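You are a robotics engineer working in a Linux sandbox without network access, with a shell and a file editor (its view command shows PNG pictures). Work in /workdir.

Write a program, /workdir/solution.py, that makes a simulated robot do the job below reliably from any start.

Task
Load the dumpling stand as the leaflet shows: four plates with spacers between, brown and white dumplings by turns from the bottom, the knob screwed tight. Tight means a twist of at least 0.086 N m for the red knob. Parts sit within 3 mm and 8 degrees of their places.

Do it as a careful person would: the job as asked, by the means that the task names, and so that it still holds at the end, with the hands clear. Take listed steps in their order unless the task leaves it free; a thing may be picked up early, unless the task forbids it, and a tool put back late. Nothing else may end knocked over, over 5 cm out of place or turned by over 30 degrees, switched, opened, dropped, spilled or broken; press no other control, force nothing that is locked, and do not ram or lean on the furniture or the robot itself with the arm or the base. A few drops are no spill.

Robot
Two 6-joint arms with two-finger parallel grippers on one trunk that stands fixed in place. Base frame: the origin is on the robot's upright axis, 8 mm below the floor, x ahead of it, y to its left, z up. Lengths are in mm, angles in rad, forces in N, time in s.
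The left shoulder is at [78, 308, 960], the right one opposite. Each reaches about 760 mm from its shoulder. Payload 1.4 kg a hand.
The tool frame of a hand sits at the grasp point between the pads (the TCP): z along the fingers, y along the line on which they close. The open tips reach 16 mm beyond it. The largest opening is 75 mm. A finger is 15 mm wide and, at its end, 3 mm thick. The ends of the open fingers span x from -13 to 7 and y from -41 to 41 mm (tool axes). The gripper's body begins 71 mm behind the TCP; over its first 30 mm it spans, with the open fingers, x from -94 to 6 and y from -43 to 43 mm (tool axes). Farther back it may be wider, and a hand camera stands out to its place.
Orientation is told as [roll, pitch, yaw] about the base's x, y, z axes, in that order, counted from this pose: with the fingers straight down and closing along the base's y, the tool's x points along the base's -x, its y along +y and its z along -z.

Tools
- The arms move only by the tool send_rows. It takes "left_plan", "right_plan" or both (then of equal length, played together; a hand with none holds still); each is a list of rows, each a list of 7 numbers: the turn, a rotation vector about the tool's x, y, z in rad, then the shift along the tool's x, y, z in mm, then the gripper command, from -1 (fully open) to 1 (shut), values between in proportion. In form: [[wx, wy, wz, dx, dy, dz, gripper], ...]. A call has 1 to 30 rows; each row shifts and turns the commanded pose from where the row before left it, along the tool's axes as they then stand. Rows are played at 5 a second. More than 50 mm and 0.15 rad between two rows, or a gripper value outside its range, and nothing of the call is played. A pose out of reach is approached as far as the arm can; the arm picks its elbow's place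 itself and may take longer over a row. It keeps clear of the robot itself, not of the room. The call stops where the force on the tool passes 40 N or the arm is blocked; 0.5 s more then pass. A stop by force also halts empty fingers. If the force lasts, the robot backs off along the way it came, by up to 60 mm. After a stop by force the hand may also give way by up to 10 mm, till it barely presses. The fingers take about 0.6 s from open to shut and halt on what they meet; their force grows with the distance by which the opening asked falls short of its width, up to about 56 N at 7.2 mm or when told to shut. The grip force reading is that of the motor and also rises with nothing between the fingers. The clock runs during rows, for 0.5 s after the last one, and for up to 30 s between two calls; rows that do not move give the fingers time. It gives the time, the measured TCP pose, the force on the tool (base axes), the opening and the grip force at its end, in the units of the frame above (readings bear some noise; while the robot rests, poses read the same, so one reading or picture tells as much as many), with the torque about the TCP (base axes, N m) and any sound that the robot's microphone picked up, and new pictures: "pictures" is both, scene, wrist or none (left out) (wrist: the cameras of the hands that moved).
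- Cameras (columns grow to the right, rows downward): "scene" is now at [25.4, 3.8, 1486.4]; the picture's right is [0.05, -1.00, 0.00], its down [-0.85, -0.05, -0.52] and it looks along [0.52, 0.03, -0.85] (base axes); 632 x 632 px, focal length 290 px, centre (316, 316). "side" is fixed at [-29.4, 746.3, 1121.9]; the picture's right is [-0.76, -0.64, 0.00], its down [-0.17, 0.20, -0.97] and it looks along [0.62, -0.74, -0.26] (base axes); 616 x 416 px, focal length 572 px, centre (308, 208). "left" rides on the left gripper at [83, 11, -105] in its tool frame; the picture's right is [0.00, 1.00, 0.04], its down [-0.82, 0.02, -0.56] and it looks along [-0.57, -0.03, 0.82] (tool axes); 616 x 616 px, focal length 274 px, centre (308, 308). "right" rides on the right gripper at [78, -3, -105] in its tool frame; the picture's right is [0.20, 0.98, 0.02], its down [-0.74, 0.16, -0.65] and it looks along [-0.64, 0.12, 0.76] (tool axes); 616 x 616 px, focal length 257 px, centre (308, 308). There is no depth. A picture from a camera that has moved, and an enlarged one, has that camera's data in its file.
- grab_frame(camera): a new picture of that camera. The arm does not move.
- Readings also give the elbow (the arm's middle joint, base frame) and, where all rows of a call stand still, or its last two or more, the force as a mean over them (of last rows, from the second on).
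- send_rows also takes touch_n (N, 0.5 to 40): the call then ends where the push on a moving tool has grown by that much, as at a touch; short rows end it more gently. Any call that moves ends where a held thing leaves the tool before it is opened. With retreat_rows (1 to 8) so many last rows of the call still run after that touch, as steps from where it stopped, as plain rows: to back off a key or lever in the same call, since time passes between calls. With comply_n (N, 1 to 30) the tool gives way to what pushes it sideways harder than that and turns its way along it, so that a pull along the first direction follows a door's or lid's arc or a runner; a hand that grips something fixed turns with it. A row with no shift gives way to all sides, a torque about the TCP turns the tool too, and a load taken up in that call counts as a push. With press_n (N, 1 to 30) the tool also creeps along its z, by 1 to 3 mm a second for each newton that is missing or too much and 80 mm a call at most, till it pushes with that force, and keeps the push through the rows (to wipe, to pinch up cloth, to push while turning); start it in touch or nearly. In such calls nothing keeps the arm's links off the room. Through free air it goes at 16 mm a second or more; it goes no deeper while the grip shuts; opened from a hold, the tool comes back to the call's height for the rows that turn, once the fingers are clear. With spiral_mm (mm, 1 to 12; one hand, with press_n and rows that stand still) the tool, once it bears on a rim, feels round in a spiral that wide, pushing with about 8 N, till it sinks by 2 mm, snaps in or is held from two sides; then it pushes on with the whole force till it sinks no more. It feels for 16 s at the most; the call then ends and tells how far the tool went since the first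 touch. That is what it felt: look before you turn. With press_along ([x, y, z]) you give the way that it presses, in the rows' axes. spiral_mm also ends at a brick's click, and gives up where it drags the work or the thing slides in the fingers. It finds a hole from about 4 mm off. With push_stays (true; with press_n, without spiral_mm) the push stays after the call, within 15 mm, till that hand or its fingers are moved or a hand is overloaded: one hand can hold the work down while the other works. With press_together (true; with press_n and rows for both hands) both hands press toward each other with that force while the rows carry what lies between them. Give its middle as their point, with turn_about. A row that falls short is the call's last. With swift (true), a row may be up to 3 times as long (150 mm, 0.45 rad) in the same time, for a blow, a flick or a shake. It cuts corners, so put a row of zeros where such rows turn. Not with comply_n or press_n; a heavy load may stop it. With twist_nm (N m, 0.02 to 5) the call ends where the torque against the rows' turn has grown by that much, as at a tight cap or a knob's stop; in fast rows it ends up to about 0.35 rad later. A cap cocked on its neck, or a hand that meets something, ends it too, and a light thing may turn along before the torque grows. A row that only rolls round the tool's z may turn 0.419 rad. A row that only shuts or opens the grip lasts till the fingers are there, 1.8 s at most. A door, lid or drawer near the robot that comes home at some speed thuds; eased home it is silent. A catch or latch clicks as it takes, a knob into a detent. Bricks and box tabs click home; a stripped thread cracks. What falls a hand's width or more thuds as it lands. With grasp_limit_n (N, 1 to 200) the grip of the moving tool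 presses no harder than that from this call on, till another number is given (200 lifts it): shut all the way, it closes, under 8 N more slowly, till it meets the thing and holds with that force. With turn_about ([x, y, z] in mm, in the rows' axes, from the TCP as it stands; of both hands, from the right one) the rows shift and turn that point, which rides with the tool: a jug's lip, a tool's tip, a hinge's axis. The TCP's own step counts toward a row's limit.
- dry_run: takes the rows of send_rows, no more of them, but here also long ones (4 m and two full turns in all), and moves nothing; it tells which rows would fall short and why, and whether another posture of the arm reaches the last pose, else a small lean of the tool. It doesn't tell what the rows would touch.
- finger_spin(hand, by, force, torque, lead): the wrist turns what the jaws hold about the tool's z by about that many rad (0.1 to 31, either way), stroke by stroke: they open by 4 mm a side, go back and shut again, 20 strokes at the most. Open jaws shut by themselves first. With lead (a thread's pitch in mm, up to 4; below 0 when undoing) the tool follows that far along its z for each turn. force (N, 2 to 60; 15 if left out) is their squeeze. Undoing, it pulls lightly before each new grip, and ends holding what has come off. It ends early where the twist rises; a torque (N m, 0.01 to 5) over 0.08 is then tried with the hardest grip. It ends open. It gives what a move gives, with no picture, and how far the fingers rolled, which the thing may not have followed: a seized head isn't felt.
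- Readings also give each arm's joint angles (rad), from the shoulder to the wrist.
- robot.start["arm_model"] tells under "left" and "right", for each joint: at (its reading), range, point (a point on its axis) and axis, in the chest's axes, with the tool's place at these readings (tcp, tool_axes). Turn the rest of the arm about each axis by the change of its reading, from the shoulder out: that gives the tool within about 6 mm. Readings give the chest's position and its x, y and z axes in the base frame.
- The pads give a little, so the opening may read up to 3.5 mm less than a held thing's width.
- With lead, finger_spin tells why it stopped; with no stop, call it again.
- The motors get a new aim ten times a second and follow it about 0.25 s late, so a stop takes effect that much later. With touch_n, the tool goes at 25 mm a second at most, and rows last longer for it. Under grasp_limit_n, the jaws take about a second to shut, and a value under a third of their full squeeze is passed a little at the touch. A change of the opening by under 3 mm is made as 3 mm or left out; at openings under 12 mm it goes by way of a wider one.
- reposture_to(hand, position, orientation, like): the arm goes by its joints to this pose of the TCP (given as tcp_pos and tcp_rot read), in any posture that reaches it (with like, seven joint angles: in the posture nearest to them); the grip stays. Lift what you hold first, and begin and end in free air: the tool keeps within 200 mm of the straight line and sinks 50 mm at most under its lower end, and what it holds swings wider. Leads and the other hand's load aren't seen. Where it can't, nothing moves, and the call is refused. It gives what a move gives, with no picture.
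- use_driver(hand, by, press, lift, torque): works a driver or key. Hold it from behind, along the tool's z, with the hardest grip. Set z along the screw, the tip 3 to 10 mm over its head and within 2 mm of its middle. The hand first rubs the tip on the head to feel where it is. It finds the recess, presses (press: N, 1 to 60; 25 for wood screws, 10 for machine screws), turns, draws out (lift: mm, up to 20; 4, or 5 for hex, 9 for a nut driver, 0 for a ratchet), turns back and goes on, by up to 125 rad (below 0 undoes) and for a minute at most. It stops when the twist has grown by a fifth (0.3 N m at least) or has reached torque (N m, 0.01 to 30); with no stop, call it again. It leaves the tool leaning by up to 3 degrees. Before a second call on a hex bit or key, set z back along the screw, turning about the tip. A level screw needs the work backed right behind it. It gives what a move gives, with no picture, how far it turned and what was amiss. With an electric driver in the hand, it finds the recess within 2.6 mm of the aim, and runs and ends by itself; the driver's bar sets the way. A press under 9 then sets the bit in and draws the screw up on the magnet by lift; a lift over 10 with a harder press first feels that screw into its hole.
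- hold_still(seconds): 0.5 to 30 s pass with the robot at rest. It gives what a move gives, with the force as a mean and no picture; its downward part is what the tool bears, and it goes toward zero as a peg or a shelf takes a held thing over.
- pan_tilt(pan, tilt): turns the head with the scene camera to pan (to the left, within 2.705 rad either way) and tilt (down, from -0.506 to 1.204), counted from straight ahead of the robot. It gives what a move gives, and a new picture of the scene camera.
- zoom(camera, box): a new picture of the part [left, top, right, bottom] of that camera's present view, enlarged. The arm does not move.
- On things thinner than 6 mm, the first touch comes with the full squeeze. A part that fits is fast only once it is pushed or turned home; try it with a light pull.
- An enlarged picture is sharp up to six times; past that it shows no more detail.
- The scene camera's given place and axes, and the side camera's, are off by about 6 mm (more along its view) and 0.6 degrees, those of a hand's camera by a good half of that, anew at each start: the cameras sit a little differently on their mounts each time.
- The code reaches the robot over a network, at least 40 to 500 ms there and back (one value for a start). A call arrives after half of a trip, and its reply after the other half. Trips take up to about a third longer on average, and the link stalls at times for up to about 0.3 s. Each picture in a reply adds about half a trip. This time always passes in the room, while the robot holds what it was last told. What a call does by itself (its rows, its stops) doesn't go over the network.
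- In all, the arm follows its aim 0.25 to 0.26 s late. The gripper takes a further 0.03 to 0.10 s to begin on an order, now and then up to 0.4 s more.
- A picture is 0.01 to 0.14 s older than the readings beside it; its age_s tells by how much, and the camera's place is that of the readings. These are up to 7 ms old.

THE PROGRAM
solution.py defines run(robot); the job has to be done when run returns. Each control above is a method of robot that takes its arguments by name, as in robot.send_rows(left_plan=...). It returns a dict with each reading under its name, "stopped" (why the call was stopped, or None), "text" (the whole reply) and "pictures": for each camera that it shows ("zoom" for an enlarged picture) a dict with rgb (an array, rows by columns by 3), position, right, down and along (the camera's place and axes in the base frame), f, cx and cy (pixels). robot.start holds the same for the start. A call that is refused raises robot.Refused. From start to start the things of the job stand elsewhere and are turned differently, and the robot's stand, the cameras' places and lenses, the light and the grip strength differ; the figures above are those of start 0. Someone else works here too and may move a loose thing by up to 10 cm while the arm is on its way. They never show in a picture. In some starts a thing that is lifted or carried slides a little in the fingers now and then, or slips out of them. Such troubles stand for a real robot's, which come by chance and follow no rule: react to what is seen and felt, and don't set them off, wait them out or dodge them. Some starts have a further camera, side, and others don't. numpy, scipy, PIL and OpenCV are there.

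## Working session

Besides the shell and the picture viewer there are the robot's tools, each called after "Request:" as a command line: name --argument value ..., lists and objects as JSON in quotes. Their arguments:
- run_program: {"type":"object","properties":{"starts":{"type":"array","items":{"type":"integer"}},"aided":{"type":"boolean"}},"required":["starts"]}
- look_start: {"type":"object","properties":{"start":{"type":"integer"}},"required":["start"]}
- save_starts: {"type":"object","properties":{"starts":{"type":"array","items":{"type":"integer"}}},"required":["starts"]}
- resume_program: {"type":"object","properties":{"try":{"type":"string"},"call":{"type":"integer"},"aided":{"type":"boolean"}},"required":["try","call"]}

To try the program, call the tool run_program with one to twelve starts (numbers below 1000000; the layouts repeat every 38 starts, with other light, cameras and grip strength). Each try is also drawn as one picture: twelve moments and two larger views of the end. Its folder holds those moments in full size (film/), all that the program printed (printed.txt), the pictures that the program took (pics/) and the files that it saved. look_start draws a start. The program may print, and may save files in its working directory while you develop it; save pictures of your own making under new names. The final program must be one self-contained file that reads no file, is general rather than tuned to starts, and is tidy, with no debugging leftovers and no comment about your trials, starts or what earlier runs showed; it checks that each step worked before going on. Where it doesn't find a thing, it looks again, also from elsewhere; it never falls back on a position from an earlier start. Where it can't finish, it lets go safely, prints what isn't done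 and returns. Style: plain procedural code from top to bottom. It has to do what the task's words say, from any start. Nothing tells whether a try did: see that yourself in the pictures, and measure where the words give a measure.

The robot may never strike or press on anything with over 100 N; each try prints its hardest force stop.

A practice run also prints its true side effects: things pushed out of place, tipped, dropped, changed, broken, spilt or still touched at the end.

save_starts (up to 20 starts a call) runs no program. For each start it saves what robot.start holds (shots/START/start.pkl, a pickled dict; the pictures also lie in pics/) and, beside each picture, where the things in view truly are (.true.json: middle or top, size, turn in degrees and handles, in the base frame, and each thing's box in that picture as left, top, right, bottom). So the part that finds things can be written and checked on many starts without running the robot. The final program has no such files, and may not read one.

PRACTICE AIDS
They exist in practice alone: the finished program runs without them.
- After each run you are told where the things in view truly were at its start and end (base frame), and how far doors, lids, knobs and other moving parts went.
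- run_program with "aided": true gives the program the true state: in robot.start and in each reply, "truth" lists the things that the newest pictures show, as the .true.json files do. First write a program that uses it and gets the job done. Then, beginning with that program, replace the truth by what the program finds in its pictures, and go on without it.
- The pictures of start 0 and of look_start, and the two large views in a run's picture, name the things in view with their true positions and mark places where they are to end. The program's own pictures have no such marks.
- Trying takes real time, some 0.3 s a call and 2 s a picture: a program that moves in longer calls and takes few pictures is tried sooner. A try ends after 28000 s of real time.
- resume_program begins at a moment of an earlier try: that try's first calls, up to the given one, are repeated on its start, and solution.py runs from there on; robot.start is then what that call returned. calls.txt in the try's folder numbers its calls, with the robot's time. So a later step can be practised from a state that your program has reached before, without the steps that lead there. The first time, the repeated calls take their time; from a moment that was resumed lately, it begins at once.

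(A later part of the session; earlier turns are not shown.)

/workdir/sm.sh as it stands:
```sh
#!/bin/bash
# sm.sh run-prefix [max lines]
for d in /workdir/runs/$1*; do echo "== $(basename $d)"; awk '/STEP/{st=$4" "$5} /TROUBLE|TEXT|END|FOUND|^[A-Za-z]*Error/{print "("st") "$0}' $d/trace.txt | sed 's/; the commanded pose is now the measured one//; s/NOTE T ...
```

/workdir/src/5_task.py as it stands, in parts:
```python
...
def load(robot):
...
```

```bash
cd /workdir; W=120 ./sm.sh 037 14 | grep -v "TEXT.*left the tool"; for d in runs/037*; do echo -n "$d "; grep "NOTE gap" $d/trace.txt | awk '$7<15 && $6>25 {printf "%.1f/%.1f ", $5-$6, $7}'; echo; done
```

```text
== 037_start10
(4 spacer) [199 342s] ! something has been moved 
(4 spacer) [209 361s] FOUND kn17 0.54 [315. 189. 760.] lean 0.75 0.89
(20 []) [1037 1680s] END 20 cpu 113.31
== 037_start11
(3 dumpling) [150 284s] ! the right arm was stopped: stopped in row 7 (right hand): the held thing left the tool 
(3 dumpling) [161 301s] FOUND br7 0.40 [ 374. -400.  760.] lean 3.93 0.94
(20 []) [1012 1742s] END 20 cpu 107.22
== 037_start12
(7 dumpling) [307 520s] ! the right arm was stopped: stopped in row 13 (right hand): the held thing left the tool 
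(7 dumpling) [318 538s] FOUND wh11 0.63 [523. -32. 761.] lean 1.11 1.00
(19 knob) [736 1184s] ! the knob is not where it was 
(19 knob) [744 1202s] FOUND kn17 0.52 [446.   8. 765.] lean 0.94 0.90
(20 []) [1044 1696s] END 20 cpu 107.84
== 037_start14
(18 dumpling) AttributeError: 'int' object has no attribute 'round'
(18 dumpling) [733 1259s] END 18 cpu 66.72
== 037_start16
(1 dumpling) [76 159s] FOUND br10 0.44 [ 459. -185.  767.] lean 1.33 0.98
(1 dumpling) [97 202s] ! the right arm was stopped: stopped in row 25 (right hand): the held thing left the tool 
(1 dumpling) [109 222s] FOUND br8 0.46 [412.  90. 788.] lean 0.94 0.65
(1 dumpling) [131 256s] ! the held dumpling or the stand is not where it should be 
(20 []) [1082 1722s] END 20 cpu 119.28
== 037_start18
(5 plate) [284 437s] TEXT send_rows ['heard: thud']
(7 dumpling) [352 546s] ! the right arm was stopped: stopped in row 11 (right hand): the held thing left the tool 
(7 dumpling) [363 563s] FOUND wh15 0.78 [ 544. -301.  767.] lean 2.82 0.97
(20 []) [1116 1662s] END 20 cpu 109.04
== 037_start19
(0 []) [6 10s] FOUND kn17 0.57 [340.  -1. 769.] lean 80.02 0.98
(20 []) [1066 1831s] END 20 cpu 111.15
== 037_start2
(20 []) [1027 1724s] END 20 cpu 104.42
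== 037_start3
(18 dumpling) AttributeError: 'int' object has no attribute 'round'
(18 dumpling) [708 1082s] END 18 cpu 69.73
== 037_start6
(2 dumpling) [118 246s] ! the dumpling is not where it was 
(2 dumpling) [126 262s] FOUND br8 0.40 [ 403. -419.  768.] lean 2.71 0.91
(19 knob) [717 1303s] ! the left arm was stopped: stopped in row 6 (left hand): the held thing left the tool 
(19 knob) [729 1323s] FOUND kn17 0.52 [ 272. -119.  774.] lean 0.56 0.84
(20 []) [1063 1951s] END 20 cpu 117.46
== 037_start7
(10 plate) [429 658s] ! the held plate or the stand is not where it should be 
(16 dumpling) [668 1017s] ! the dumpling does not sit in the middle of its well 
(20 [('wh12',) [1151 1769s] END 20 cpu 108.91
== 037_start8
(2 dumpling) [180 340s] ! the dumpling does not sit in the middle of its well 
(20 []) [1098 1924s] END 20 cpu 112.22
runs/037_start10 -0.5/1.5 -2.4/4.3 -0.2/1.0 -1.4/3.5 -2.4/4.3 1.6/0.2 -2.2/4.3 -2.4/5.0 1.6/0.3 -0.8/1.2 0.4/1.6 0.4/1.5 
runs/037_start11 -1.5/2.6 0.1/1.5 -0.5/1.2 -30.2/0.0 -0.9/1.1 -0.5/1.5 0.1/0.4 -1.9/2.8 -0.9/0.7 -2.8/2.9 -0.5/1.3 -0.5/0.6 0.5/1.2 -2.2/3.4 
runs/037_start12 -0.1/1.0 0.1/1.4 -1.5/2.3 0.9/1.1 -0.1/1.5 -30.5/8.6 -1.1/2.2 -1.1/2.3 -0.1/0.6 -1.1/2.7 -3.8/3.8 -1.1/2.2 -1.1/2.1 -1.1/2.6 
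runs/037_start14 0.4/1.2 -2.3/4.0 -0.9/1.4 0.2/1.0 -2.0/3.8 0.2/1.7 0.4/1.4 -2.4/3.3 -4.6/5.4 0.4/1.5 0.4/0.2 
runs/037_start16 2.4/0.7 -2.8/4.8 -2.8/5.0 -0.3/0.9 -2.8/4.5 -2.2/3.0 0.0/1.3 -0.8/1.6 -8.4/9.6 1.7/1.0 -1.7/2.4 2.0/1.0 0.3/1.5 -1.4/3.1 
runs/037_start18 -0.3/2.1 -9.7/5.3 -0.5/1.4 1.9/0.8 0.7/0.5 -32.3/0.0 -8.5/6.4 -0.9/1.7 -2.3/3.8 -0.4/1.1 1.6/0.5 1.6/1.1 1.6/0.5 -2.9/4.6 
runs/037_start19 -0.5/3.1 -0.1/1.1 0.1/1.7 1.3/1.2 -0.9/1.6 -1.6/2.5 -0.2/1.5 -2.0/2.9 0.3/1.2 2.1/0.8 -0.2/1.6 -0.9/2.1 
runs/037_start2 -0.4/1.4 0.6/0.6 -0.4/1.0 -1.8/4.2 -1.1/2.2 -1.5/2.8 0.5/1.7 0.4/0.7 0.6/0.9 0.6/0.9 0.6/1.2 -2.1/3.9 
runs/037_start3 -1.3/1.8 -1.2/2.2 -2.7/3.8 -1.2/2.5 -1.2/2.2 -0.4/0.6 -0.9/2.5 -0.3/1.4 -1.1/2.6 -1.4/2.1 -1.1/1.8 
runs/037_start6 0.4/0.8 -3.9/3.7 0.4/1.1 0.4/1.2 -2.8/4.1 0.4/0.9 -1.3/2.8 0.4/0.4 0.4/1.5 -1.0/2.5 -0.4/1.5 -0.2/1.6 
runs/037_start7 0.4/1.1 -0.7/1.4 -0.4/0.8 -2.1/3.2 -2.5/4.0 -1.4/2.5 0.3/1.1 -0.7/2.0 -0.4/1.1 -2.8/5.4 -1.1/2.3 -1.2/3.2 -1.2/1.2 
runs/037_start8 0.5/0.8 -2.4/4.4 -1.7/4.0 -2.1/3.9 -0.0/1.5 -2.1/4.3 0.7/1.3 -1.4/2.8 -1.5/2.8 0.4/1.6 0.6/0.9 -0.8/3.1 -0.8/1.4 
```

```bash
cd /workdir && cat > /tmp/g.py <<'EOF'
import pickle,glob,sys,numpy as np
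for d in sorted(glob.glob(f'runs/{sys.argv[1]}*')):
    log=pickle.load(open(d+'/log.pkl','rb')); o=[]
    for i,(n,k,r) in enumerate(log):
        if n=='send_rows' and k.get('grasp_limit_n',99)<5:
            s='right' if 'right_plan' in k else 'left'; P=np.array(k[s+'_plan'])
            if len(P)>5:
                w=37.5*(1-P[-1,6])+5; seq=[log[i-1][2]]+[x[2] for x in log[i:i+14] if x[0]=='send_rows' and x[1].get('grasp_limit_n',1)<5][:6]
                g=np.array([x[s+'_finger_gap']-w for x in seq]); f=[x[s+'_gripper_force'] for x in seq]
                if g[1:].max()-g[1:].min()>1 or g[1]<-3.5 or len(sys.argv)>2: o.append(f'   {i} start {g[0]:.1f} dt {r["time_s"]-seq[0]["time_s"]:.1f} '+' '.join(f'{a:.1f}/{b:.1f}' for a,b in zip(g[1:],f[1:]))+(' STOP' if r['stopped'] else ''))
    print(d,*o,sep='\n')
EOF
python3 /tmp/g.py 037
```

```text
runs/037_start10
runs/037_start11
   144 start 15.0 dt 4.3 -0.5/0.7 -0.5/0.9 -0.5/1.2 -0.5/1.1 -0.5/1.0 -18.7/0.1
runs/037_start12
   301 start 15.4 dt 4.1 -0.1/1.4 -0.1/1.5 -0.1/1.5 -0.1/1.4 -0.1/1.7 -19.3/0.1
   534 start 15.4 dt 4.1 -3.8/3.8 -3.8/3.6 -3.8/3.8 -3.8/3.3 -3.8/3.6 -3.8/3.2
runs/037_start14
   555 start 15.2 dt 3.5 -4.5/5.6 -4.6/5.6 -4.6/5.4 -4.6/5.2 -4.6/4.7 -4.6/4.8 STOP
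runs/037_start16
   91 start 15.2 dt 3.8 2.4/0.4 2.4/0.1 2.4/0.7 2.4/0.8 2.4/0.8 -11.9/0.0
   479 start 15.1 dt 3.1 -5.3/7.3 -5.3/7.6 -8.4/9.6 -9.8/5.7 -9.8/6.2 -9.8/5.9 STOP
runs/037_start18
   157 start 14.6 dt 3.1 -5.5/0.0 -5.2/0.4 -9.7/5.3 -9.7/6.0 -9.7/5.1 -9.7/5.4 STOP
   347 start 15.6 dt 4.0 0.7/1.4 0.7/1.3 0.7/0.5 0.7/1.4 -20.5/0.1 -32.3/0.0
   378 start 14.7 dt 3.7 -6.3/7.9 -6.0/7.9 -8.5/6.4 -8.2/5.7 -8.2/6.0 -8.2/6.4 STOP
runs/037_start19
runs/037_start2
runs/037_start3
runs/037_start6
   139 start 15.5 dt 4.2 -3.9/4.1 -3.9/2.9 -3.9/3.7 -3.9/3.3 -3.9/3.7 -3.9/3.7
   493 start 15.5 dt 4.3 0.4/0.6 0.4/1.0 0.4/0.4 -1.0/1.2 -1.0/1.6 -1.0/1.4
runs/037_start7
   255 start 15.0 dt 3.8 -2.1/3.1 -2.1/3.3 -2.1/3.2 -6.7/17.7 -7.7/5.8 -7.4/5.3
runs/037_start8
```

```bash
cd /workdir && wc -c runs/0[23]*/printed.txt | head -16; ls runs/021*; for n in 020 021; do echo "== $n"; head -c 2500 runs/$n*/printed.txt; done
```

```text
  875 runs/020_start11/printed.txt
 1652 runs/021_start11/printed.txt
 2864 runs/022_start11/printed.txt
 1830 runs/023_start11/printed.txt
  643 runs/024_start11/printed.txt
  283 runs/025_start18/printed.txt
    0 runs/026_start18/printed.txt
  353 runs/027_start11/printed.txt
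  783 runs/028_start11/printed.txt
  440 runs/029_start11/printed.txt
  746 runs/030_start11/printed.txt
  489 runs/031_start11/printed.txt
    0 runs/032_start18/printed.txt
    0 runs/033_start18/printed.txt
    0 runs/034_start10/printed.txt
 1940 runs/035_start19/printed.txt
calls.txt
film
film.png
printed.txt
solution.py
== 020
45 30 30.4/1.2 28.4/2.0! 29.0/1.4! 28.1/2.1! 29.0/2.2! 30.4/0.8! 30.4/0.0 30.4/0.0 30.4/0.1 30.4/0.1
45 29 29.4/0.0 29.4/0.0 29.4/0.0 29.4/0.1 29.4/0.1 29.4/0.0 29.4/0.1 29.4/0.0 29.4/0.1 29.4/0.0
45 28.4 28.4/1.0 28.4/0.0 28.4/0.4 28.4/0.0 28.4/0.2 28.4/0.1 28.4/0.1 28.4/0.0 28.4/0.1 28.4/0.1
40 30 30.4/0.2 30.4/0.1 30.4/0.0 30.4/0.2 30.4/0.0 30.4/0.1 30.4/0.0 30.4/0.1 30.4/0.1 30.4/0.0
40 29 29.4/0.0 29.4/0.0 29.4/0.0 29.4/0.0 29.4/0.1 29.4/0.1 29.4/0.0 29.4/0.0 29.4/0.0 29.4/0.1
40 28.4 28.4/0.0 28.4/0.1 28.4/0.1 28.4/0.2 28.4/0.0 28.4/0.1 28.4/0.0 28.4/0.0 28.4/0.0 28.4/0.1
35 30 30.4/0.1 30.4/0.1 30.4/0.0 30.4/0.0 30.4/0.0 30.4/0.0 30.4/0.1 30.4/0.1 30.4/0.1 30.4/0.0
35 29 29.4/0.1 29.4/0.0 29.4/0.1 29.4/0.1 29.4/0.1 29.4/0.1 29.4/0.1 29.4/0.1 29.4/0.1 29.4/0.0
35 28.4 28.4/0.1 28.4/0.0 28.4/0.0 28.4/0.1 28.4/0.0 28.4/0.0 28.4/0.0 28.4/0.1 28.4/0.1 28.4/0.1
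== 021
step 0.5 45.5:45.9/0.1(1.0) 45.0:45.9/0.1(0.9) 44.5:45.9/0.0(1.0) 44.0:42.9/0.0(0.9) 43.5:42.9/0.2(1.0) 43.0:42.9/0.1(0.9) 42.5:42.9/0.2(1.0) 42.0:42.9/0.0(0.9)
step 1 45.0:45.9/0.1(1.0) 44.0:42.9/0.1(1.4) 43.0:42.9/0.0(1.0) 42.0:42.9/0.0(0.9) 41.0:39.9/0.1(1.5) 40.0:39.9/0.1(0.9) 39.0:39.9/0.1(0.9) 38.0:37.0/0.0(1.5)
step 1.4 44.6:45.9/0.0(0.9) 43.2:42.9/0.1(1.5) 41.8:42.9/0.0(0.9) 40.4:39.9/0.1(1.5) 39.0:39.9/0.1(1.0) 37.6:37.0/0.0(0.9) 36.2:37.0/0.1(1.0)
step 1.6 44.4:45.9/0.1(0.9) 42.8:42.9/0.1(1.5) 41.2:39.9/0.0(1.4) 39.6:39.9/0.0(1.0) 38.0:37.0/0.0(1.4) 36.4:37.0/0.1(1.0)
step 2 44.0:42.9/0.0(1.5) 42.0:42.9/0.1(0.9) 40.0:39.9/0.2(1.0) 38.0:37.0/0.1(1.4) 36.0:37.0/0.1(1.0)
step 2.5 43.5:42.9/0.0(1.4) 41.0:39.9/0.0(1.5) 38.5:39.9/0.2(0.9) 36.0:36.0/0.0(0.9)
step 3.1 42.9:42.9/0.1(0.9) 39.8:39.9/0.0(1.5) 36.7:37.0/0.0(1.4)
31 31.0/0.5!(1.4) 30.0/4.4!(1.1) 30.7/0.0(1.4) 30.7/0.0(1.5) 30.7/0.0(1.0) 30.7/0.1(1.5) 30.7/0.1(1.5) 30.7/0.1(1.4)
30.5 30.7/0.0(1.2) 30.7/0.0(1.1) 30.7/0.0(1.0) 30.7/0.0(1.2) 30.7/0.0(0.9) 30.7/0.1(0.9) 30.7/0.1(1.1) 30.7/0.0(1.0)
30 29.7/0.0(1.4) 29.7/0.1(1.5) 29.7/0.0(1.0) 29.7/0.1(1.5) 29.7/0.1(1.5) 29.7/0.1(1.4) 29.7/0.1(0.9) 29.7/0.0(1.4)
29.5 29.7/0.0(1.1) 29.7/0.1(1.0) 29.7/0.1(1.1) 29.7/0.1(1.1) 29.7/0.0(0.9) 29.7/0.0(1.1) 29.7/0.1(1.0) 29.7/0.1(1.1)
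29 28.7/1.0(1.4) 29.0/0.8(0.9) 29.0/0.6(1.4) 29.0/0.1(1.4) 29.0/0.1(1.0) 29.0/0.1(1.1) 29.0/0.1(0.9) 29.0/0.1(1.1)
28.5 28.1/0.8(1.5) 28.4/0.9(0.9) 28.4/0.8(1.4) 28.4/0.6(1.4) 28.7/0.8(0.9) 28.7/1.2(1.3) 28.7/0.5(1.0) 29.0/0.7(0.9)
28 28.1/0.4(1.4) 28.1/0.4(1.2) 26.1/2.0(0.9) 28.1/0.7!(1.1) 28.1/1.1(1.4) 28.1/1.5(1.1) 26.1/1.9(1.1) 28.1/0.9(1.5)
```

```bash
cd /workdir && cat /tmp/f0.py fl.py; for n in 026 032 033; do echo == $n; sed -n '/^RESUME=/,$p' runs/$n*/solution.py | tail -n +16 | cut -c1-220; done; python3 fl.py 033_start18 2>&1 | cut -c1-330 | head -14
```

```text
def edge(robot):
    g = robot.grab_frame(camera='right')['pictures']['right']['rgb'][395:425, 60:215].astype(float).mean(2)
    return np.clip((g - 45) / (100 - 45), 0, 1).sum(1).mean()
def g(robot, gap, n=1, quick=False, **kw):
    rows = [[0,0,0,0,0,0,1-x/37.5] for x in np.atleast_1d(gap).tolist()]*n
    if quick:
        FLIP[0] *= -1
        kw['left_plan'] = [[0,0,0,0,0,FLIP[0],-1]] * len(rows)
    r = robot.send_rows(right_plan=rows, **kw)
    return r['right_finger_gap'], r['right_gripper_force'], bool(r['stopped']), r['time_s']
FLIP = [1]
def run(robot):
    cal = [(g(robot, a, 3, grasp_limit_n=200)[0], edge(robot)) for a in (56, 50, 44, 38)]
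    k = np.polyfit([c[1] for c in cal], [c[0] for c in cal], 1)
    out = open('film.txt', 'w')
    for name, f, n in VARIANTS:
        for i in range(n):
            t = g(robot, 50.3 + 3 * i / n, 3, grasp_limit_n=200)[3]
            a = f(robot)
            s = [np.polyval(k, edge(robot)) for j in range(24)]
            r = robot.hold_still(seconds=.5)
            print(name, '%.1f %.1f%s |' % (a[3] - t, a[0], '!' * a[2]), *['%.1f' % x for x in s], '| %.1f/%.1f' % (r['right_finger_gap'], r['right_gripper_force']), file=out, flush=True)
import sys
for l in open(f'runs/{sys.argv[1]}/film.txt'):
    a,b,c=l.split('|'); v=[float(x) for x in b.split()]; o=[]
    for x in v:
        if x>38.5: continue
        if o and abs(x-o[-1][0])<.25: o[-1][1]+=1
        else: o.append([x,1])
    print(a.split()[0],a.split()[-1],*['%.1f'%x+('x%d'%n if n>1 else '') for x,n in o],c.strip())
== 026
== 032
== 033
sh2.2 40.9 38.2x2 35.4x2 34.1 33.1 32.7x18 32.5/1.5
sh2.2 35.0 34.5 33.6 33.1x4 32.2x3 31.3 30.3 29.8x13 29.4/4.5
sh2.2 35.6 35.6 33.9 33.4 33.0x21 32.8/1.8
sh2.2 34.7 34.4 33.6 33.3x4 32.4 32.1x2 30.9 29.8 29.3x13 28.8/5.2
sh2.2 35.8 36.1 34.5 33.6x3 33.3x2 32.0 30.6 32.1x4 31.8x11 31.4/2.4
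sh2.2 35.3 35.5 33.0x23 32.8/1.7
sh2.2 42.6 36.8x2 34.7 34.3x3 33.6 32.2 31.2 30.8x13 30.5/3.8
sh2.2 34.7 34.6x2 34.1x2 33.3 31.5 30.8x18 30.2/3.6
sh2.2 35.0 34.8x2 33.4 31.9 31.4x20 31.1/2.4
sh2.2 40.3 37.1x2 34.7x2 34.4x2 32.8 31.6 31.2 30.9x7 31.2x6 30.8/3.1
sh2.2 43.1 37.9x2 35.3x2 35.0 33.6 32.9 32.6x15 32.2/1.5
sh2.2 43.4 37.4x2 35.3 34.8x3 33.3 32.0 31.5 31.2x13 30.8/2.9
sh2.2 42.8 37.1x2 34.8 34.4x2 33.6 32.3 31.2x2 30.9x12 30.5/3.0
sh2.2 35.3 35.2x3 34.6 33.1 32.1 31.6x18 31.1/2.5
```

```bash
cd /workdir && for n in 022 023 024 025; do echo "== $n"; awk '/^RESUME=/{f=1} f' runs/$n*/solution.py | grep -v -x -F -f /tmp/h.py | grep -v -E "^\s*(def load|todo|MODEL|watch|grip =|try|except|back_off|raise|send\(|return r|r = take)" | cut -c1-200 | head -12; cut -c1-200 runs/$n*/printed.txt | head -12; done
```

```text
== 022
lim 1 1:54.1/0.2(1.8) 1:56.8/0.1(1.5) 2:62.0/0.1(1.1) 3:59.7/0.1(1.4) 4:53.8/0.0(1.7) 5:50.8/0.1(1.9) 6:47.9/0.1(2.0) 8:44.9/0.0(2.3) 10:37.6/0.1(2.7)
  sleep 66.0/0.1(1.0) 0.0/0.0(3.9) 0.0/0.0(0.9) 0.0/0.0(1.0)
  ask 60:74.9/0.0(2.0)60.1/0.0(1.5)60.1/0.0(0.9) 56:71.0/0.1(1.7)56.1/0.0(1.5)56.1/0.1(0.9) 52:67.0/0.1(1.7)56.8/0.1(0.9)52.1/0.1(0.9) 48:63.0/0.1(1.8)47.9/0.0(1.4)47.9/0.0(1.0) 44:59.1/0.1(1.8)43.9/0
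lim 1.5 1:66.0/0.1(1.0) 1:29.0/0.0(3.4) 2:61.7/0.2(1.1) 3:59.7/0.1(1.3) 4:56.8/0.0(1.5) 5:52.8/0.2(1.7) 6:52.8/0.0(2.0) 8:44.9/0.1(2.3) 10:35.6/0.0(2.9)
  sleep 57.1/0.1(1.5) 0.0/0.0(3.9) 0.0/0.1(1.0) 0.0/0.0(0.9)
  ask 60:74.9/0.1(1.9)66.0/0.2(1.0)60.1/0.1(0.9) 56:71.0/0.1(1.8)58.1/0.1(1.1)55.1/0.2(1.0) 52:67.0/0.0(1.7)58.1/0.1(0.9)52.1/0.1(0.9) 48:63.0/0.1(1.7)47.9/0.1(1.5)47.9/0.1(0.9) 44:59.1/0.1(1.7)48.8/0
lim 3 1:57.1/0.0(1.5) 1:54.1/0.0(1.8) 2:57.1/0.0(1.4) 3:60.1/0.1(1.3) 4:55.8/0.1(1.5) 5:54.1/0.3(1.8) 6:51.2/0.1(1.9) 8:38.9/0.0(2.7) 10:38.0/0.1(3.0)
  sleep 57.1/0.1(1.4) 0.0/0.0(3.9) 0.0/0.1(1.2) 0.0/0.0(0.9)
  ask 60:74.2/0.0(2.1)64.4/0.0(1.0)59.4/0.2(0.9) 56:71.3/0.1(1.6)56.4/0.1(1.3)56.4/0.1(0.9) 52:67.3/0.1(1.7)51.5/0.1(1.4)51.5/0.0(1.0) 48:63.4/0.0(1.6)48.5/0.0(1.4)48.5/0.1(1.0) 44:59.4/0.1(1.7)43.6/0
lim 6 1:56.8/0.0(1.5) 1:64.7/0.1(1.1) 2:41.6/0.1(2.4) 3:59.7/0.1(1.3) 4:56.8/0.1(1.5) 5:53.5/0.1(1.7) 6:50.5/0.1(1.9) 8:44.6/0.1(2.4) 10:38.6/0.0(2.7)
  sleep 65.7/0.1(0.9) 0.0/0.0(3.9) 0.0/0.1(1.0) 0.0/0.0(0.9)
  ask 60:74.9/0.1(1.9)60.1/0.0(1.4)60.1/0.1(1.0) 56:71.0/0.0(1.7)55.8/0.0(1.4)55.8/0.1(1.0) 52:67.0/0.0(1.8)51.8/0.1(1.5)51.8/0.0(0.9) 48:63.0/0.0(1.8)47.9/0.0(1.4)47.9/0.1(0.9) 44:58.7/0.1(1.8)43.9/0
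== 023
33 31.3
 a 31.7/0.0x8 32.0/0.0x3 32.3/0.0x3 32.7/0.1x15 33.0/0.1x7 33.3/0.0x3 33.7/0.0x1 | last 33.0/0.0
 b 29.0/0.6x4 29.4/0.5x5!1 29.7/0.2x3 30.0/0.4x1 31.0/1.1x1 31.7/0.1x19 32.0/0.0x7 | last 29.0/0.1
 c 29.0/0.5x3 29.4/0.6x5 29.7/0.8x4 30.0/0.2x1 31.0/0.7x1 31.7/0.0x19 32.0/0.1x7 | last 29.0/0.3
32 30.3
 a 30.7/0.1x3 31.4/0.1x3 31.7/0.1x18 32.0/0.0x5 32.3/0.1x11 | last 31.7/0.0
 b 27.7/3.6x1 28.1/0.9x5 28.4/0.8x5 28.7/0.8x8 29.0/1.0x1 29.4/0.5x2 30.4/0.0x1 30.7/0.0x12 31.0/0.1x5 | last 30.7/0.0
 c 28.1/0.7x1 28.4/1.2x9 28.7/0.7x8 29.0/0.9x1 29.4/0.6x2 30.4/0.1x2 30.7/0.0x12 31.0/0.0x5 | last 30.7/0.0
31 29.3
 a 29.7/0.1x4 30.0/0.1x4 30.4/0.0x4 30.7/0.1x16 31.0/0.1x9 31.4/0.1x3 | last 30.7/0.0
 b 27.1/0.8x4 27.7/0.6x7 28.1/0.6x9 28.4/0.0x1 29.0/0.8x1 29.4/0.0x2 29.7/0.1x12!1 30.0/0.1x4 | last 28.1/0.8
 c 27.4/0.5x3 27.7/0.8x7 28.1/0.4x9 28.4/0.2x1 29.0/1.1x1 29.4/0.0x2 29.7/0.1x12 30.0/0.1x4 30.4/0.1x1 | last 28.1/0.4
== 024
        g(w + 10 + RNG.uniform(0, 3), 2, grasp_limit_n=200)
        if i > 5 and np.median(rest[-5:]) < max(np.median(rest[:3]), w) - 1.5: break
    for a in o[:len(o) - 3 * (len(o) < N)]: c[round(a[0] - w)].append(a)
N = 120
VARIANTS = {
 'shut1.5': lambda g, w: g(0, 11, grasp_limit_n=1.5),
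 'shut1': lambda g, w: g(0, 11, grasp_limit_n=1),
 'w-6 L1': lambda g, w: g(w - 6, 11, grasp_limit_n=1),
 'w-4.5 L1': lambda g, w: g(w - 4.5, 11, grasp_limit_n=1),
 'w-3 L1': lambda g, w: g(w - 3, 11, grasp_limit_n=1),
 'w-3 L4': lambda g, w: g(w - 3, 11, grasp_limit_n=4),
 'w-2 L9': lambda g, w: g(w - 2, 11, grasp_limit_n=9),
shut1.5 n 10 -6/6.0x1 -4/4.0x3 -3/2.8x1 -1/1.2x1 0/1.2x1 | rest 1.7 -0.2
shut1 n 120 -5/5.4x2 -4/3.4x35 -3/2.4x4 -2/1.3x18 -1/1.0x55 0/0.8x6 | rest 1.0 0.2
w-6 L1 n 95 -4/3.3x12 -3/2.7x5 -2/1.2x5 -1/1.1x34 0/0.9x28 1/0.9x8 | rest 1.1 -0.6
w-4.5 L1 n 17 -5/6.2x1!1 -4/4.1x3 -3/2.1x2 -2/2.1x2 -1/1.7x3 0/1.3x1 1/0.9x2 | rest 1.8 -0.0
w-3 L1 n 7 -3/1.7x1!1 -1/1.2x3 | rest 0.5 -2.9
w-3 L4 n 14 -4/4.2x7!7 -3/3.2x4!3 | rest 1.1 -2.7
w-2 L9 n 83 -4/2.7x20!20 -3/2.2x36!34 -2/1.6x24!15 | rest 0.2 -1.6
w-2 L25 n 97 -4/5.9x1!1 -3/2.6x31!31 -2/2.3x62!57 | rest 0.6 -2.0
near shut1 n 32 -10/19.0x1 -4/3.5x2 -3/3.8x1 -2/1.2x12 -1/0.8x13 | rest 0.3 -3.3
== 025
hold 189.1
hold 190.1
['stopped', 'text', 'every row is in reach', 'pictures'] every row is in reach
pan 191.3
pan 192.4
pan 193.5
repo 194.3
repo 195.1
repo 195.9
hold 196.9
4.9935901165008545 ['position', 'right', 'down', 'along', 'f', 'cx', 'cy', 'age_s', 'rgb'] 0.023
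hold 199.1
```

```bash
cd /workdir && ls && wc -l src/*.py && cat src/4_motion.py
```

```text
C0.pkl
C13.pkl
C4.pkl
C8.pkl
V4.pkl
an.py
ba1.py
base.py
cal1.py
cal2.py
cal3.py
dev.py
dims.py
ed.py
fake.py
fin.py
fk.py
fl.py
fs.py
gs.py
kin.py
kn.sh
mk.sh
mont.py
mr.py
pics
replay.py
runs
shots
sm.sh
solution.py
src
src_v1
src_v2
src_v3
start0
sv.py
t1.py
t10.py
t2.py
t3.py
t4.py
t5.py
t6.py
t7.py
t8.py
t9.py
tr.sh
vis0.py
x1.py
  218 src/1_geometry.py
  174 src/2_model.py
  335 src/3_vision.py
  225 src/4_motion.py
  757 src/5_task.py
   59 src/9_dev.py
 1768 total


# ---------------------------------------------------------------- moving

BENCH_EDGE, BENCH_TOP = 210, 897
BENCH = np.array([(BENCH_EDGE, y, BENCH_TOP) for y in range(-600, 601, 15)])
STIFFNESS = np.array([80e3, 80e3, 80e3, 13e3, 10e3, 10e3])
FRICTION = np.array([.003, .011, .011, .009, .005, .005])
JERK = np.array([.0013, .0022, .0025, .0025, .002, .0015])
STAND_WEIGHT = 6.3


def joints_for(side, T):
    """The true joint angles for a true tool pose, and the margin that the motors have to their limits."""
    arm = ARMS[side]
    q, span = solve(inv(where(arm['on'])) @ T)
    motor = q - arm['basis'] @ arm['errors']
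    return q, min(span, (JOINT_LIMITS - abs(motor)).min())


def radial(side, point):
    return bearing(point[:2] - arm_base(side)[:2, 3])


def surroundings(side, gap, load=(), ignore=(), other_at=None):
    """What an arm and its load have to keep clear of, with the other hand where it is or at the given poses."""
    other = ARMS[OTHER[side]]
    skip = list(ignore) + held(side)
    points = [BENCH, apply(where(MODEL['board']), MODEL['tray'])]
    points += [apply(sized(where(part)), SKINS[part['kind']]) for part in known_parts()
               if not any(part is one for one in skip)]
    postures = [other['frames']] if other_at is None else [chain(joints_for(OTHER[side], T)[0]) for T in other_at]
    for frames, (joint, body) in itertools.product(postures, arm_solids(OTHER[side], other['gap'])):
        corners = body['corners'] + 15 * np.sign(body['corners'] - body['centre'])
        points.append(apply(where(other['on']) @ frames[joint], (2 * corners + corners[:, None]).reshape(-1, 3) / 3))
    bodies = [(joint, np.eye(4), body) for joint, body in arm_solids(side, gap)]
    bodies += [(6, sized(part['pose']), body) for part in load for body in SOLIDS[part['kind']]]
    return {'side': side, 'points': cKDTree(np.vstack(points)), 'bodies': bodies, 'floor': where(MODEL['board'])[2, 3]}


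def clearance(around, T, enough=30):
    """The free room round the arm at a tool pose; below zero in a collision or out of reach."""
    q, margin = joints_for(around['side'], T)
    room = min(enough, 400 * (margin - .025))
    if room < -30:
        return room
    frames, base = chain(q), where(ARMS[around['side']]['on'])
    for joint, pose, body in around['bodies']:
        F = base @ frames[joint] @ pose
        corners = apply(F, body['corners'])
        room = min(room, corners[:, 2].min() - around['floor'],
                   np.maximum(corners[:, 0] - BENCH_EDGE, corners[:, 2] - BENCH_TOP).min())
        near = around['points'].query_ball_point(apply(F, body['centre']), body['reach'] + enough)
        if near:
            planes = body['planes'] @ inv(F)
            room = min(room, (around['points'].data[near] @ planes[:, :3].T + planes[:, 3]).max(1).min())
    return room


def route(around, start, goal):
    """A free way between two tool poses: straight if it can be, else over points tried at random."""
    ends = [(T, clearance(around, T)) for T in (start, goal)]

    def free(A, B, margin):
        path = between(A, B, 10, .05)
        return all(clearance(around, path[i]) >= min([margin] + [room - 1 + .12 * norm((path[i] - T)[:3, 3])
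                                                                 for T, room in ends])
                   for i in [-1, *RNG.permutation(len(path) - 1)])

    ways = ([[start]], [[goal]])
    stops = [start, goal] if free(start, goal, 25) else None
    for attempt in range(900):
        if stops:
            return [T for A, B in zip(stops, stops[1:]) for T in between(A, B, 10, .05)]
        margin, wide = 25 * .998 ** attempt, min(1, .3 + attempt / 40) * RNG.uniform(.15, 1)
        via = start @ motion(vector(inv(start) @ goal) * np.clip(RNG.uniform(-.4, 1.4), 0, 1))
        via = shift(*wide * RNG.uniform([-150, -120, -20], [80, 120, 260])) @ via
        via = via @ motion(np.r_[0, 0, 0, RNG.normal(0, .25 * wide ** 2, 3)])
        for known in ways:
            known.sort(key=lambda way: norm((way[-1] - via)[:3, 3]) + 60 * len(way))
        links = [next((way + [via] for way in known[:5] if free(way[-1], via, margin)), None) for known in ways]
        for known, link in zip(ways, links):
            known += [link] if link else []
        stops = links[0] + links[1][-2::-1] if all(links) else None
    raise RuntimeError(f"the {around['side']} arm finds no free way")


def way_out(around, T):
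    """A pose above and behind a grip, from which the hand comes and goes most freely."""
    options = [raised(T, up) @ shift(0, 0, -back) for up, back in ((35, 20), (45, 0), (20, 40), (5, 55))]
    return max(options, key=lambda out: sum(clearance(around, P, 12) for P in between(T, out, 12)))


def send(robot, side, aims, **options):
    """Plays a list of motor aims, one a row."""
    arm = ARMS[side]
    rows = []
    for q in aims:
        for T in between(arm['aim'], arm_base(side) @ chain(q)[6], 48, .145):
            v = vector(inv(arm['aim']) @ T)
            rows.append([round(float(x), 9) for x in (*v[3:], *v[:3], arm['grip'])])
            arm['aim'] = T
    arm['aim'] = arm_base(side) @ chain(aims[-1])[6]
    for first in range(0, len(rows), 30):
        reply = take_readings(robot.send_rows(**{side + '_plan': rows[first:first + 30]}, **options))
        if reply['stopped']:
            for each in SIDE:
                ARMS[each]['aim'] = read_tool(reply, each)
            raise RuntimeError(f"the {side} arm was stopped: {reply['stopped']}")
        if 'out of reach' in reply['text']:
            arm['aim'] = arm_base(side) @ chain(arm['q'] + arm['sag'])[6]
            raise RuntimeError(f'the {side} arm fell short of its aim')
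    return reply


def anchor(robot, side):
    """States a resting arm's aim outright, as small errors add up over many rows."""
    arm = ARMS[side]
    T = arm_base(side) @ chain(arm['q'] + arm['sag'])[6]
    angles = Rotation.from_matrix((T @ DOWN)[:3, :3]).as_euler('xyz')
    with contextlib.suppress(robot.Refused):
        take_readings(robot.reposture_to(hand=side, position=T[:3, 3].tolist(), orientation=angles.tolist(),
                                         like=arm['posture']))
        arm['aim'] = T


def drive(robot, side, targets, learn=.3, push=0, **options):
    """Moves through true joint angles, aiming ahead by the joints' friction, the load and a push downward."""
    arm = ARMS[side]
    push -= STAND_WEIGHT * len(parts(kind='stand', state='held', side=side))
    offset = arm['basis'] @ arm['errors']
    reached, ways, aims = arm['q'] + offset, np.zeros(6), []
    for target in targets:
        moving = abs(target - reached) > 2e-4
        ways = np.where(moving, np.sign(target - reached), ways)
        reached = np.where(moving, target, reached)
        motor = reached - offset + np.eye(6)[0] * abs(ways[0]) * (ways[0] + arm['play']) * GEAR_PLAY
        frames = chain(reached)
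        torques = -push * frames[6][2, :3] @ jacobian(frames)[:3]
        aims.append(motor + arm['sag'] + ways * arm['friction'] + torques / STIFFNESS)
    reply = send(robot, side, aims + aims[-1:], **options)
    short = (motor - arm['q']) * np.where(ways == 0, 2 * (abs(motor - arm['q']) > .003), 1)
    lesson = learn * np.clip(short, -.01, .01)
    arm['sag'] = np.clip(arm['sag'] + lesson, -.04, .04)
    arm['friction'] = np.clip(arm['friction'] + ways * lesson / 5, .5 * FRICTION, 2 * FRICTION)
    trace('drive', side, len(targets), ways, short, arm['sag'], arm['friction'])
    return reply


def follow(robot, side, path, **options):
    return drive(robot, side, [joints_for(side, T)[0] for T in path], **options)


def glide(robot, side, goal, step=6, **options):
    """A straight, slow move."""
    return follow(robot, side, between(where(ARMS[side]), goal, step, step / 100), **options)


def travel(robot, side, goal):
    """A move through free air that speeds up and slows down gently."""
    arm = ARMS[side]
    if norm(vector(inv(where(arm)) @ goal) / np.repeat([12, .06], 3)) < 1:
        return
    around = surroundings(side, max(arm['gap'], 37.5 * (1 - arm['grip'])), held(side))
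    path = [where(arm)] + route(around, where(arm), goal)
    joints = np.array([joints_for(side, T)[0] for T in path])
    t = np.linspace(0, 1, min(29, len(path) // 2 + 4))[1:]
    at = (3 * t ** 2 - 2 * t ** 3) * (len(path) - 1)
    drive(robot, side, np.array([np.interp(at, range(len(path)), column) for column in joints.T]).T)


def settle(robot, side, goal, across=.7, height=1., tries=10):
    """Nudges the fewest joints that it takes until the tool is that near the goal."""
    arm = ARMS[side]
    weight = np.kron(np.eye(2), goal[:3, :3]) / np.array([across, across, height, .015, .015, .04])[:, None]
    for attempt in range(tries):
        miss = weight @ vector(inv(where(arm)) @ goal)
        if norm(miss) < 1.2 + attempt / 10:
            break
        J = weight @ jacobian(arm['frames'])
        options = []
        for use in itertools.product((0, 1), repeat=6):
            step = np.linalg.lstsq(J * use, miss, rcond=None)[0] * use
            options.append((norm(miss - J @ step) ** 2 + norm(J * JERK * use) ** 2, step))
        step = min(options[1:], key=lambda option: option[0])[1]
        drive(robot, side, [arm['q'] + arm['basis'] @ arm['errors'] + step], .5)
    trace('settle', side, attempt, (goal - where(arm))[:3, 3])
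    return norm((goal - where(arm))[:3, 3])


def dip(robot, side, depth):
    """Lowers the tool by the shoulder alone, which keeps it from straying sideways."""
    arm = ARMS[side]
    step = np.eye(6)[1] * depth / (norm(arm['pose'][:2, 3]) - 20)
    drive(robot, side, [arm['q'] + arm['basis'] @ arm['errors'] + step * k / 5 for k in range(1, 6)], 0)


def set_fingers(robot, side, gap, force=200, rows=3):
    """Eases off whatever the arm pushes with, then moves the fingers."""
    arm = ARMS[side]
    rest = [arm['q'] + arm['sag']]
    send(robot, side, rest)
    arm['grip'] = 1 - min(gap, 75) / 37.5
    send(robot, side, rest * rows, grasp_limit_n=force)


def snap(robot, name, point=None, width=0):
    """Takes a picture, enlarged to that width round a point if one is given."""
    if point is None:
        return prepare(name, robot.grab_frame(camera=name)['pictures'][name])
    whole = MODEL['views'][name]
    ray = apply(inv(where(CAMERAS[name])), point)
    size = min(whole['rgb'].shape[:2])
    half = np.clip(whole['f'] * width / 2 / max(ray[2], 1), size / 12, size / 2)
    u, v = np.clip(project(whole, ray), half, size - half)
    reply = robot.zoom(camera=name, box=[int(u - half), int(v - half), int(u + half), int(v + half)])
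    return prepare(name, reply['pictures']['zoom'])


def look(robot, names, point=None, width=0):
    """Fits the model to a new picture from each of these cameras, and marks the parts that they show."""
    for part in PARTS:
        part['seen'] = False
    for name in names:
        study(snap(robot, name, point, width))
```

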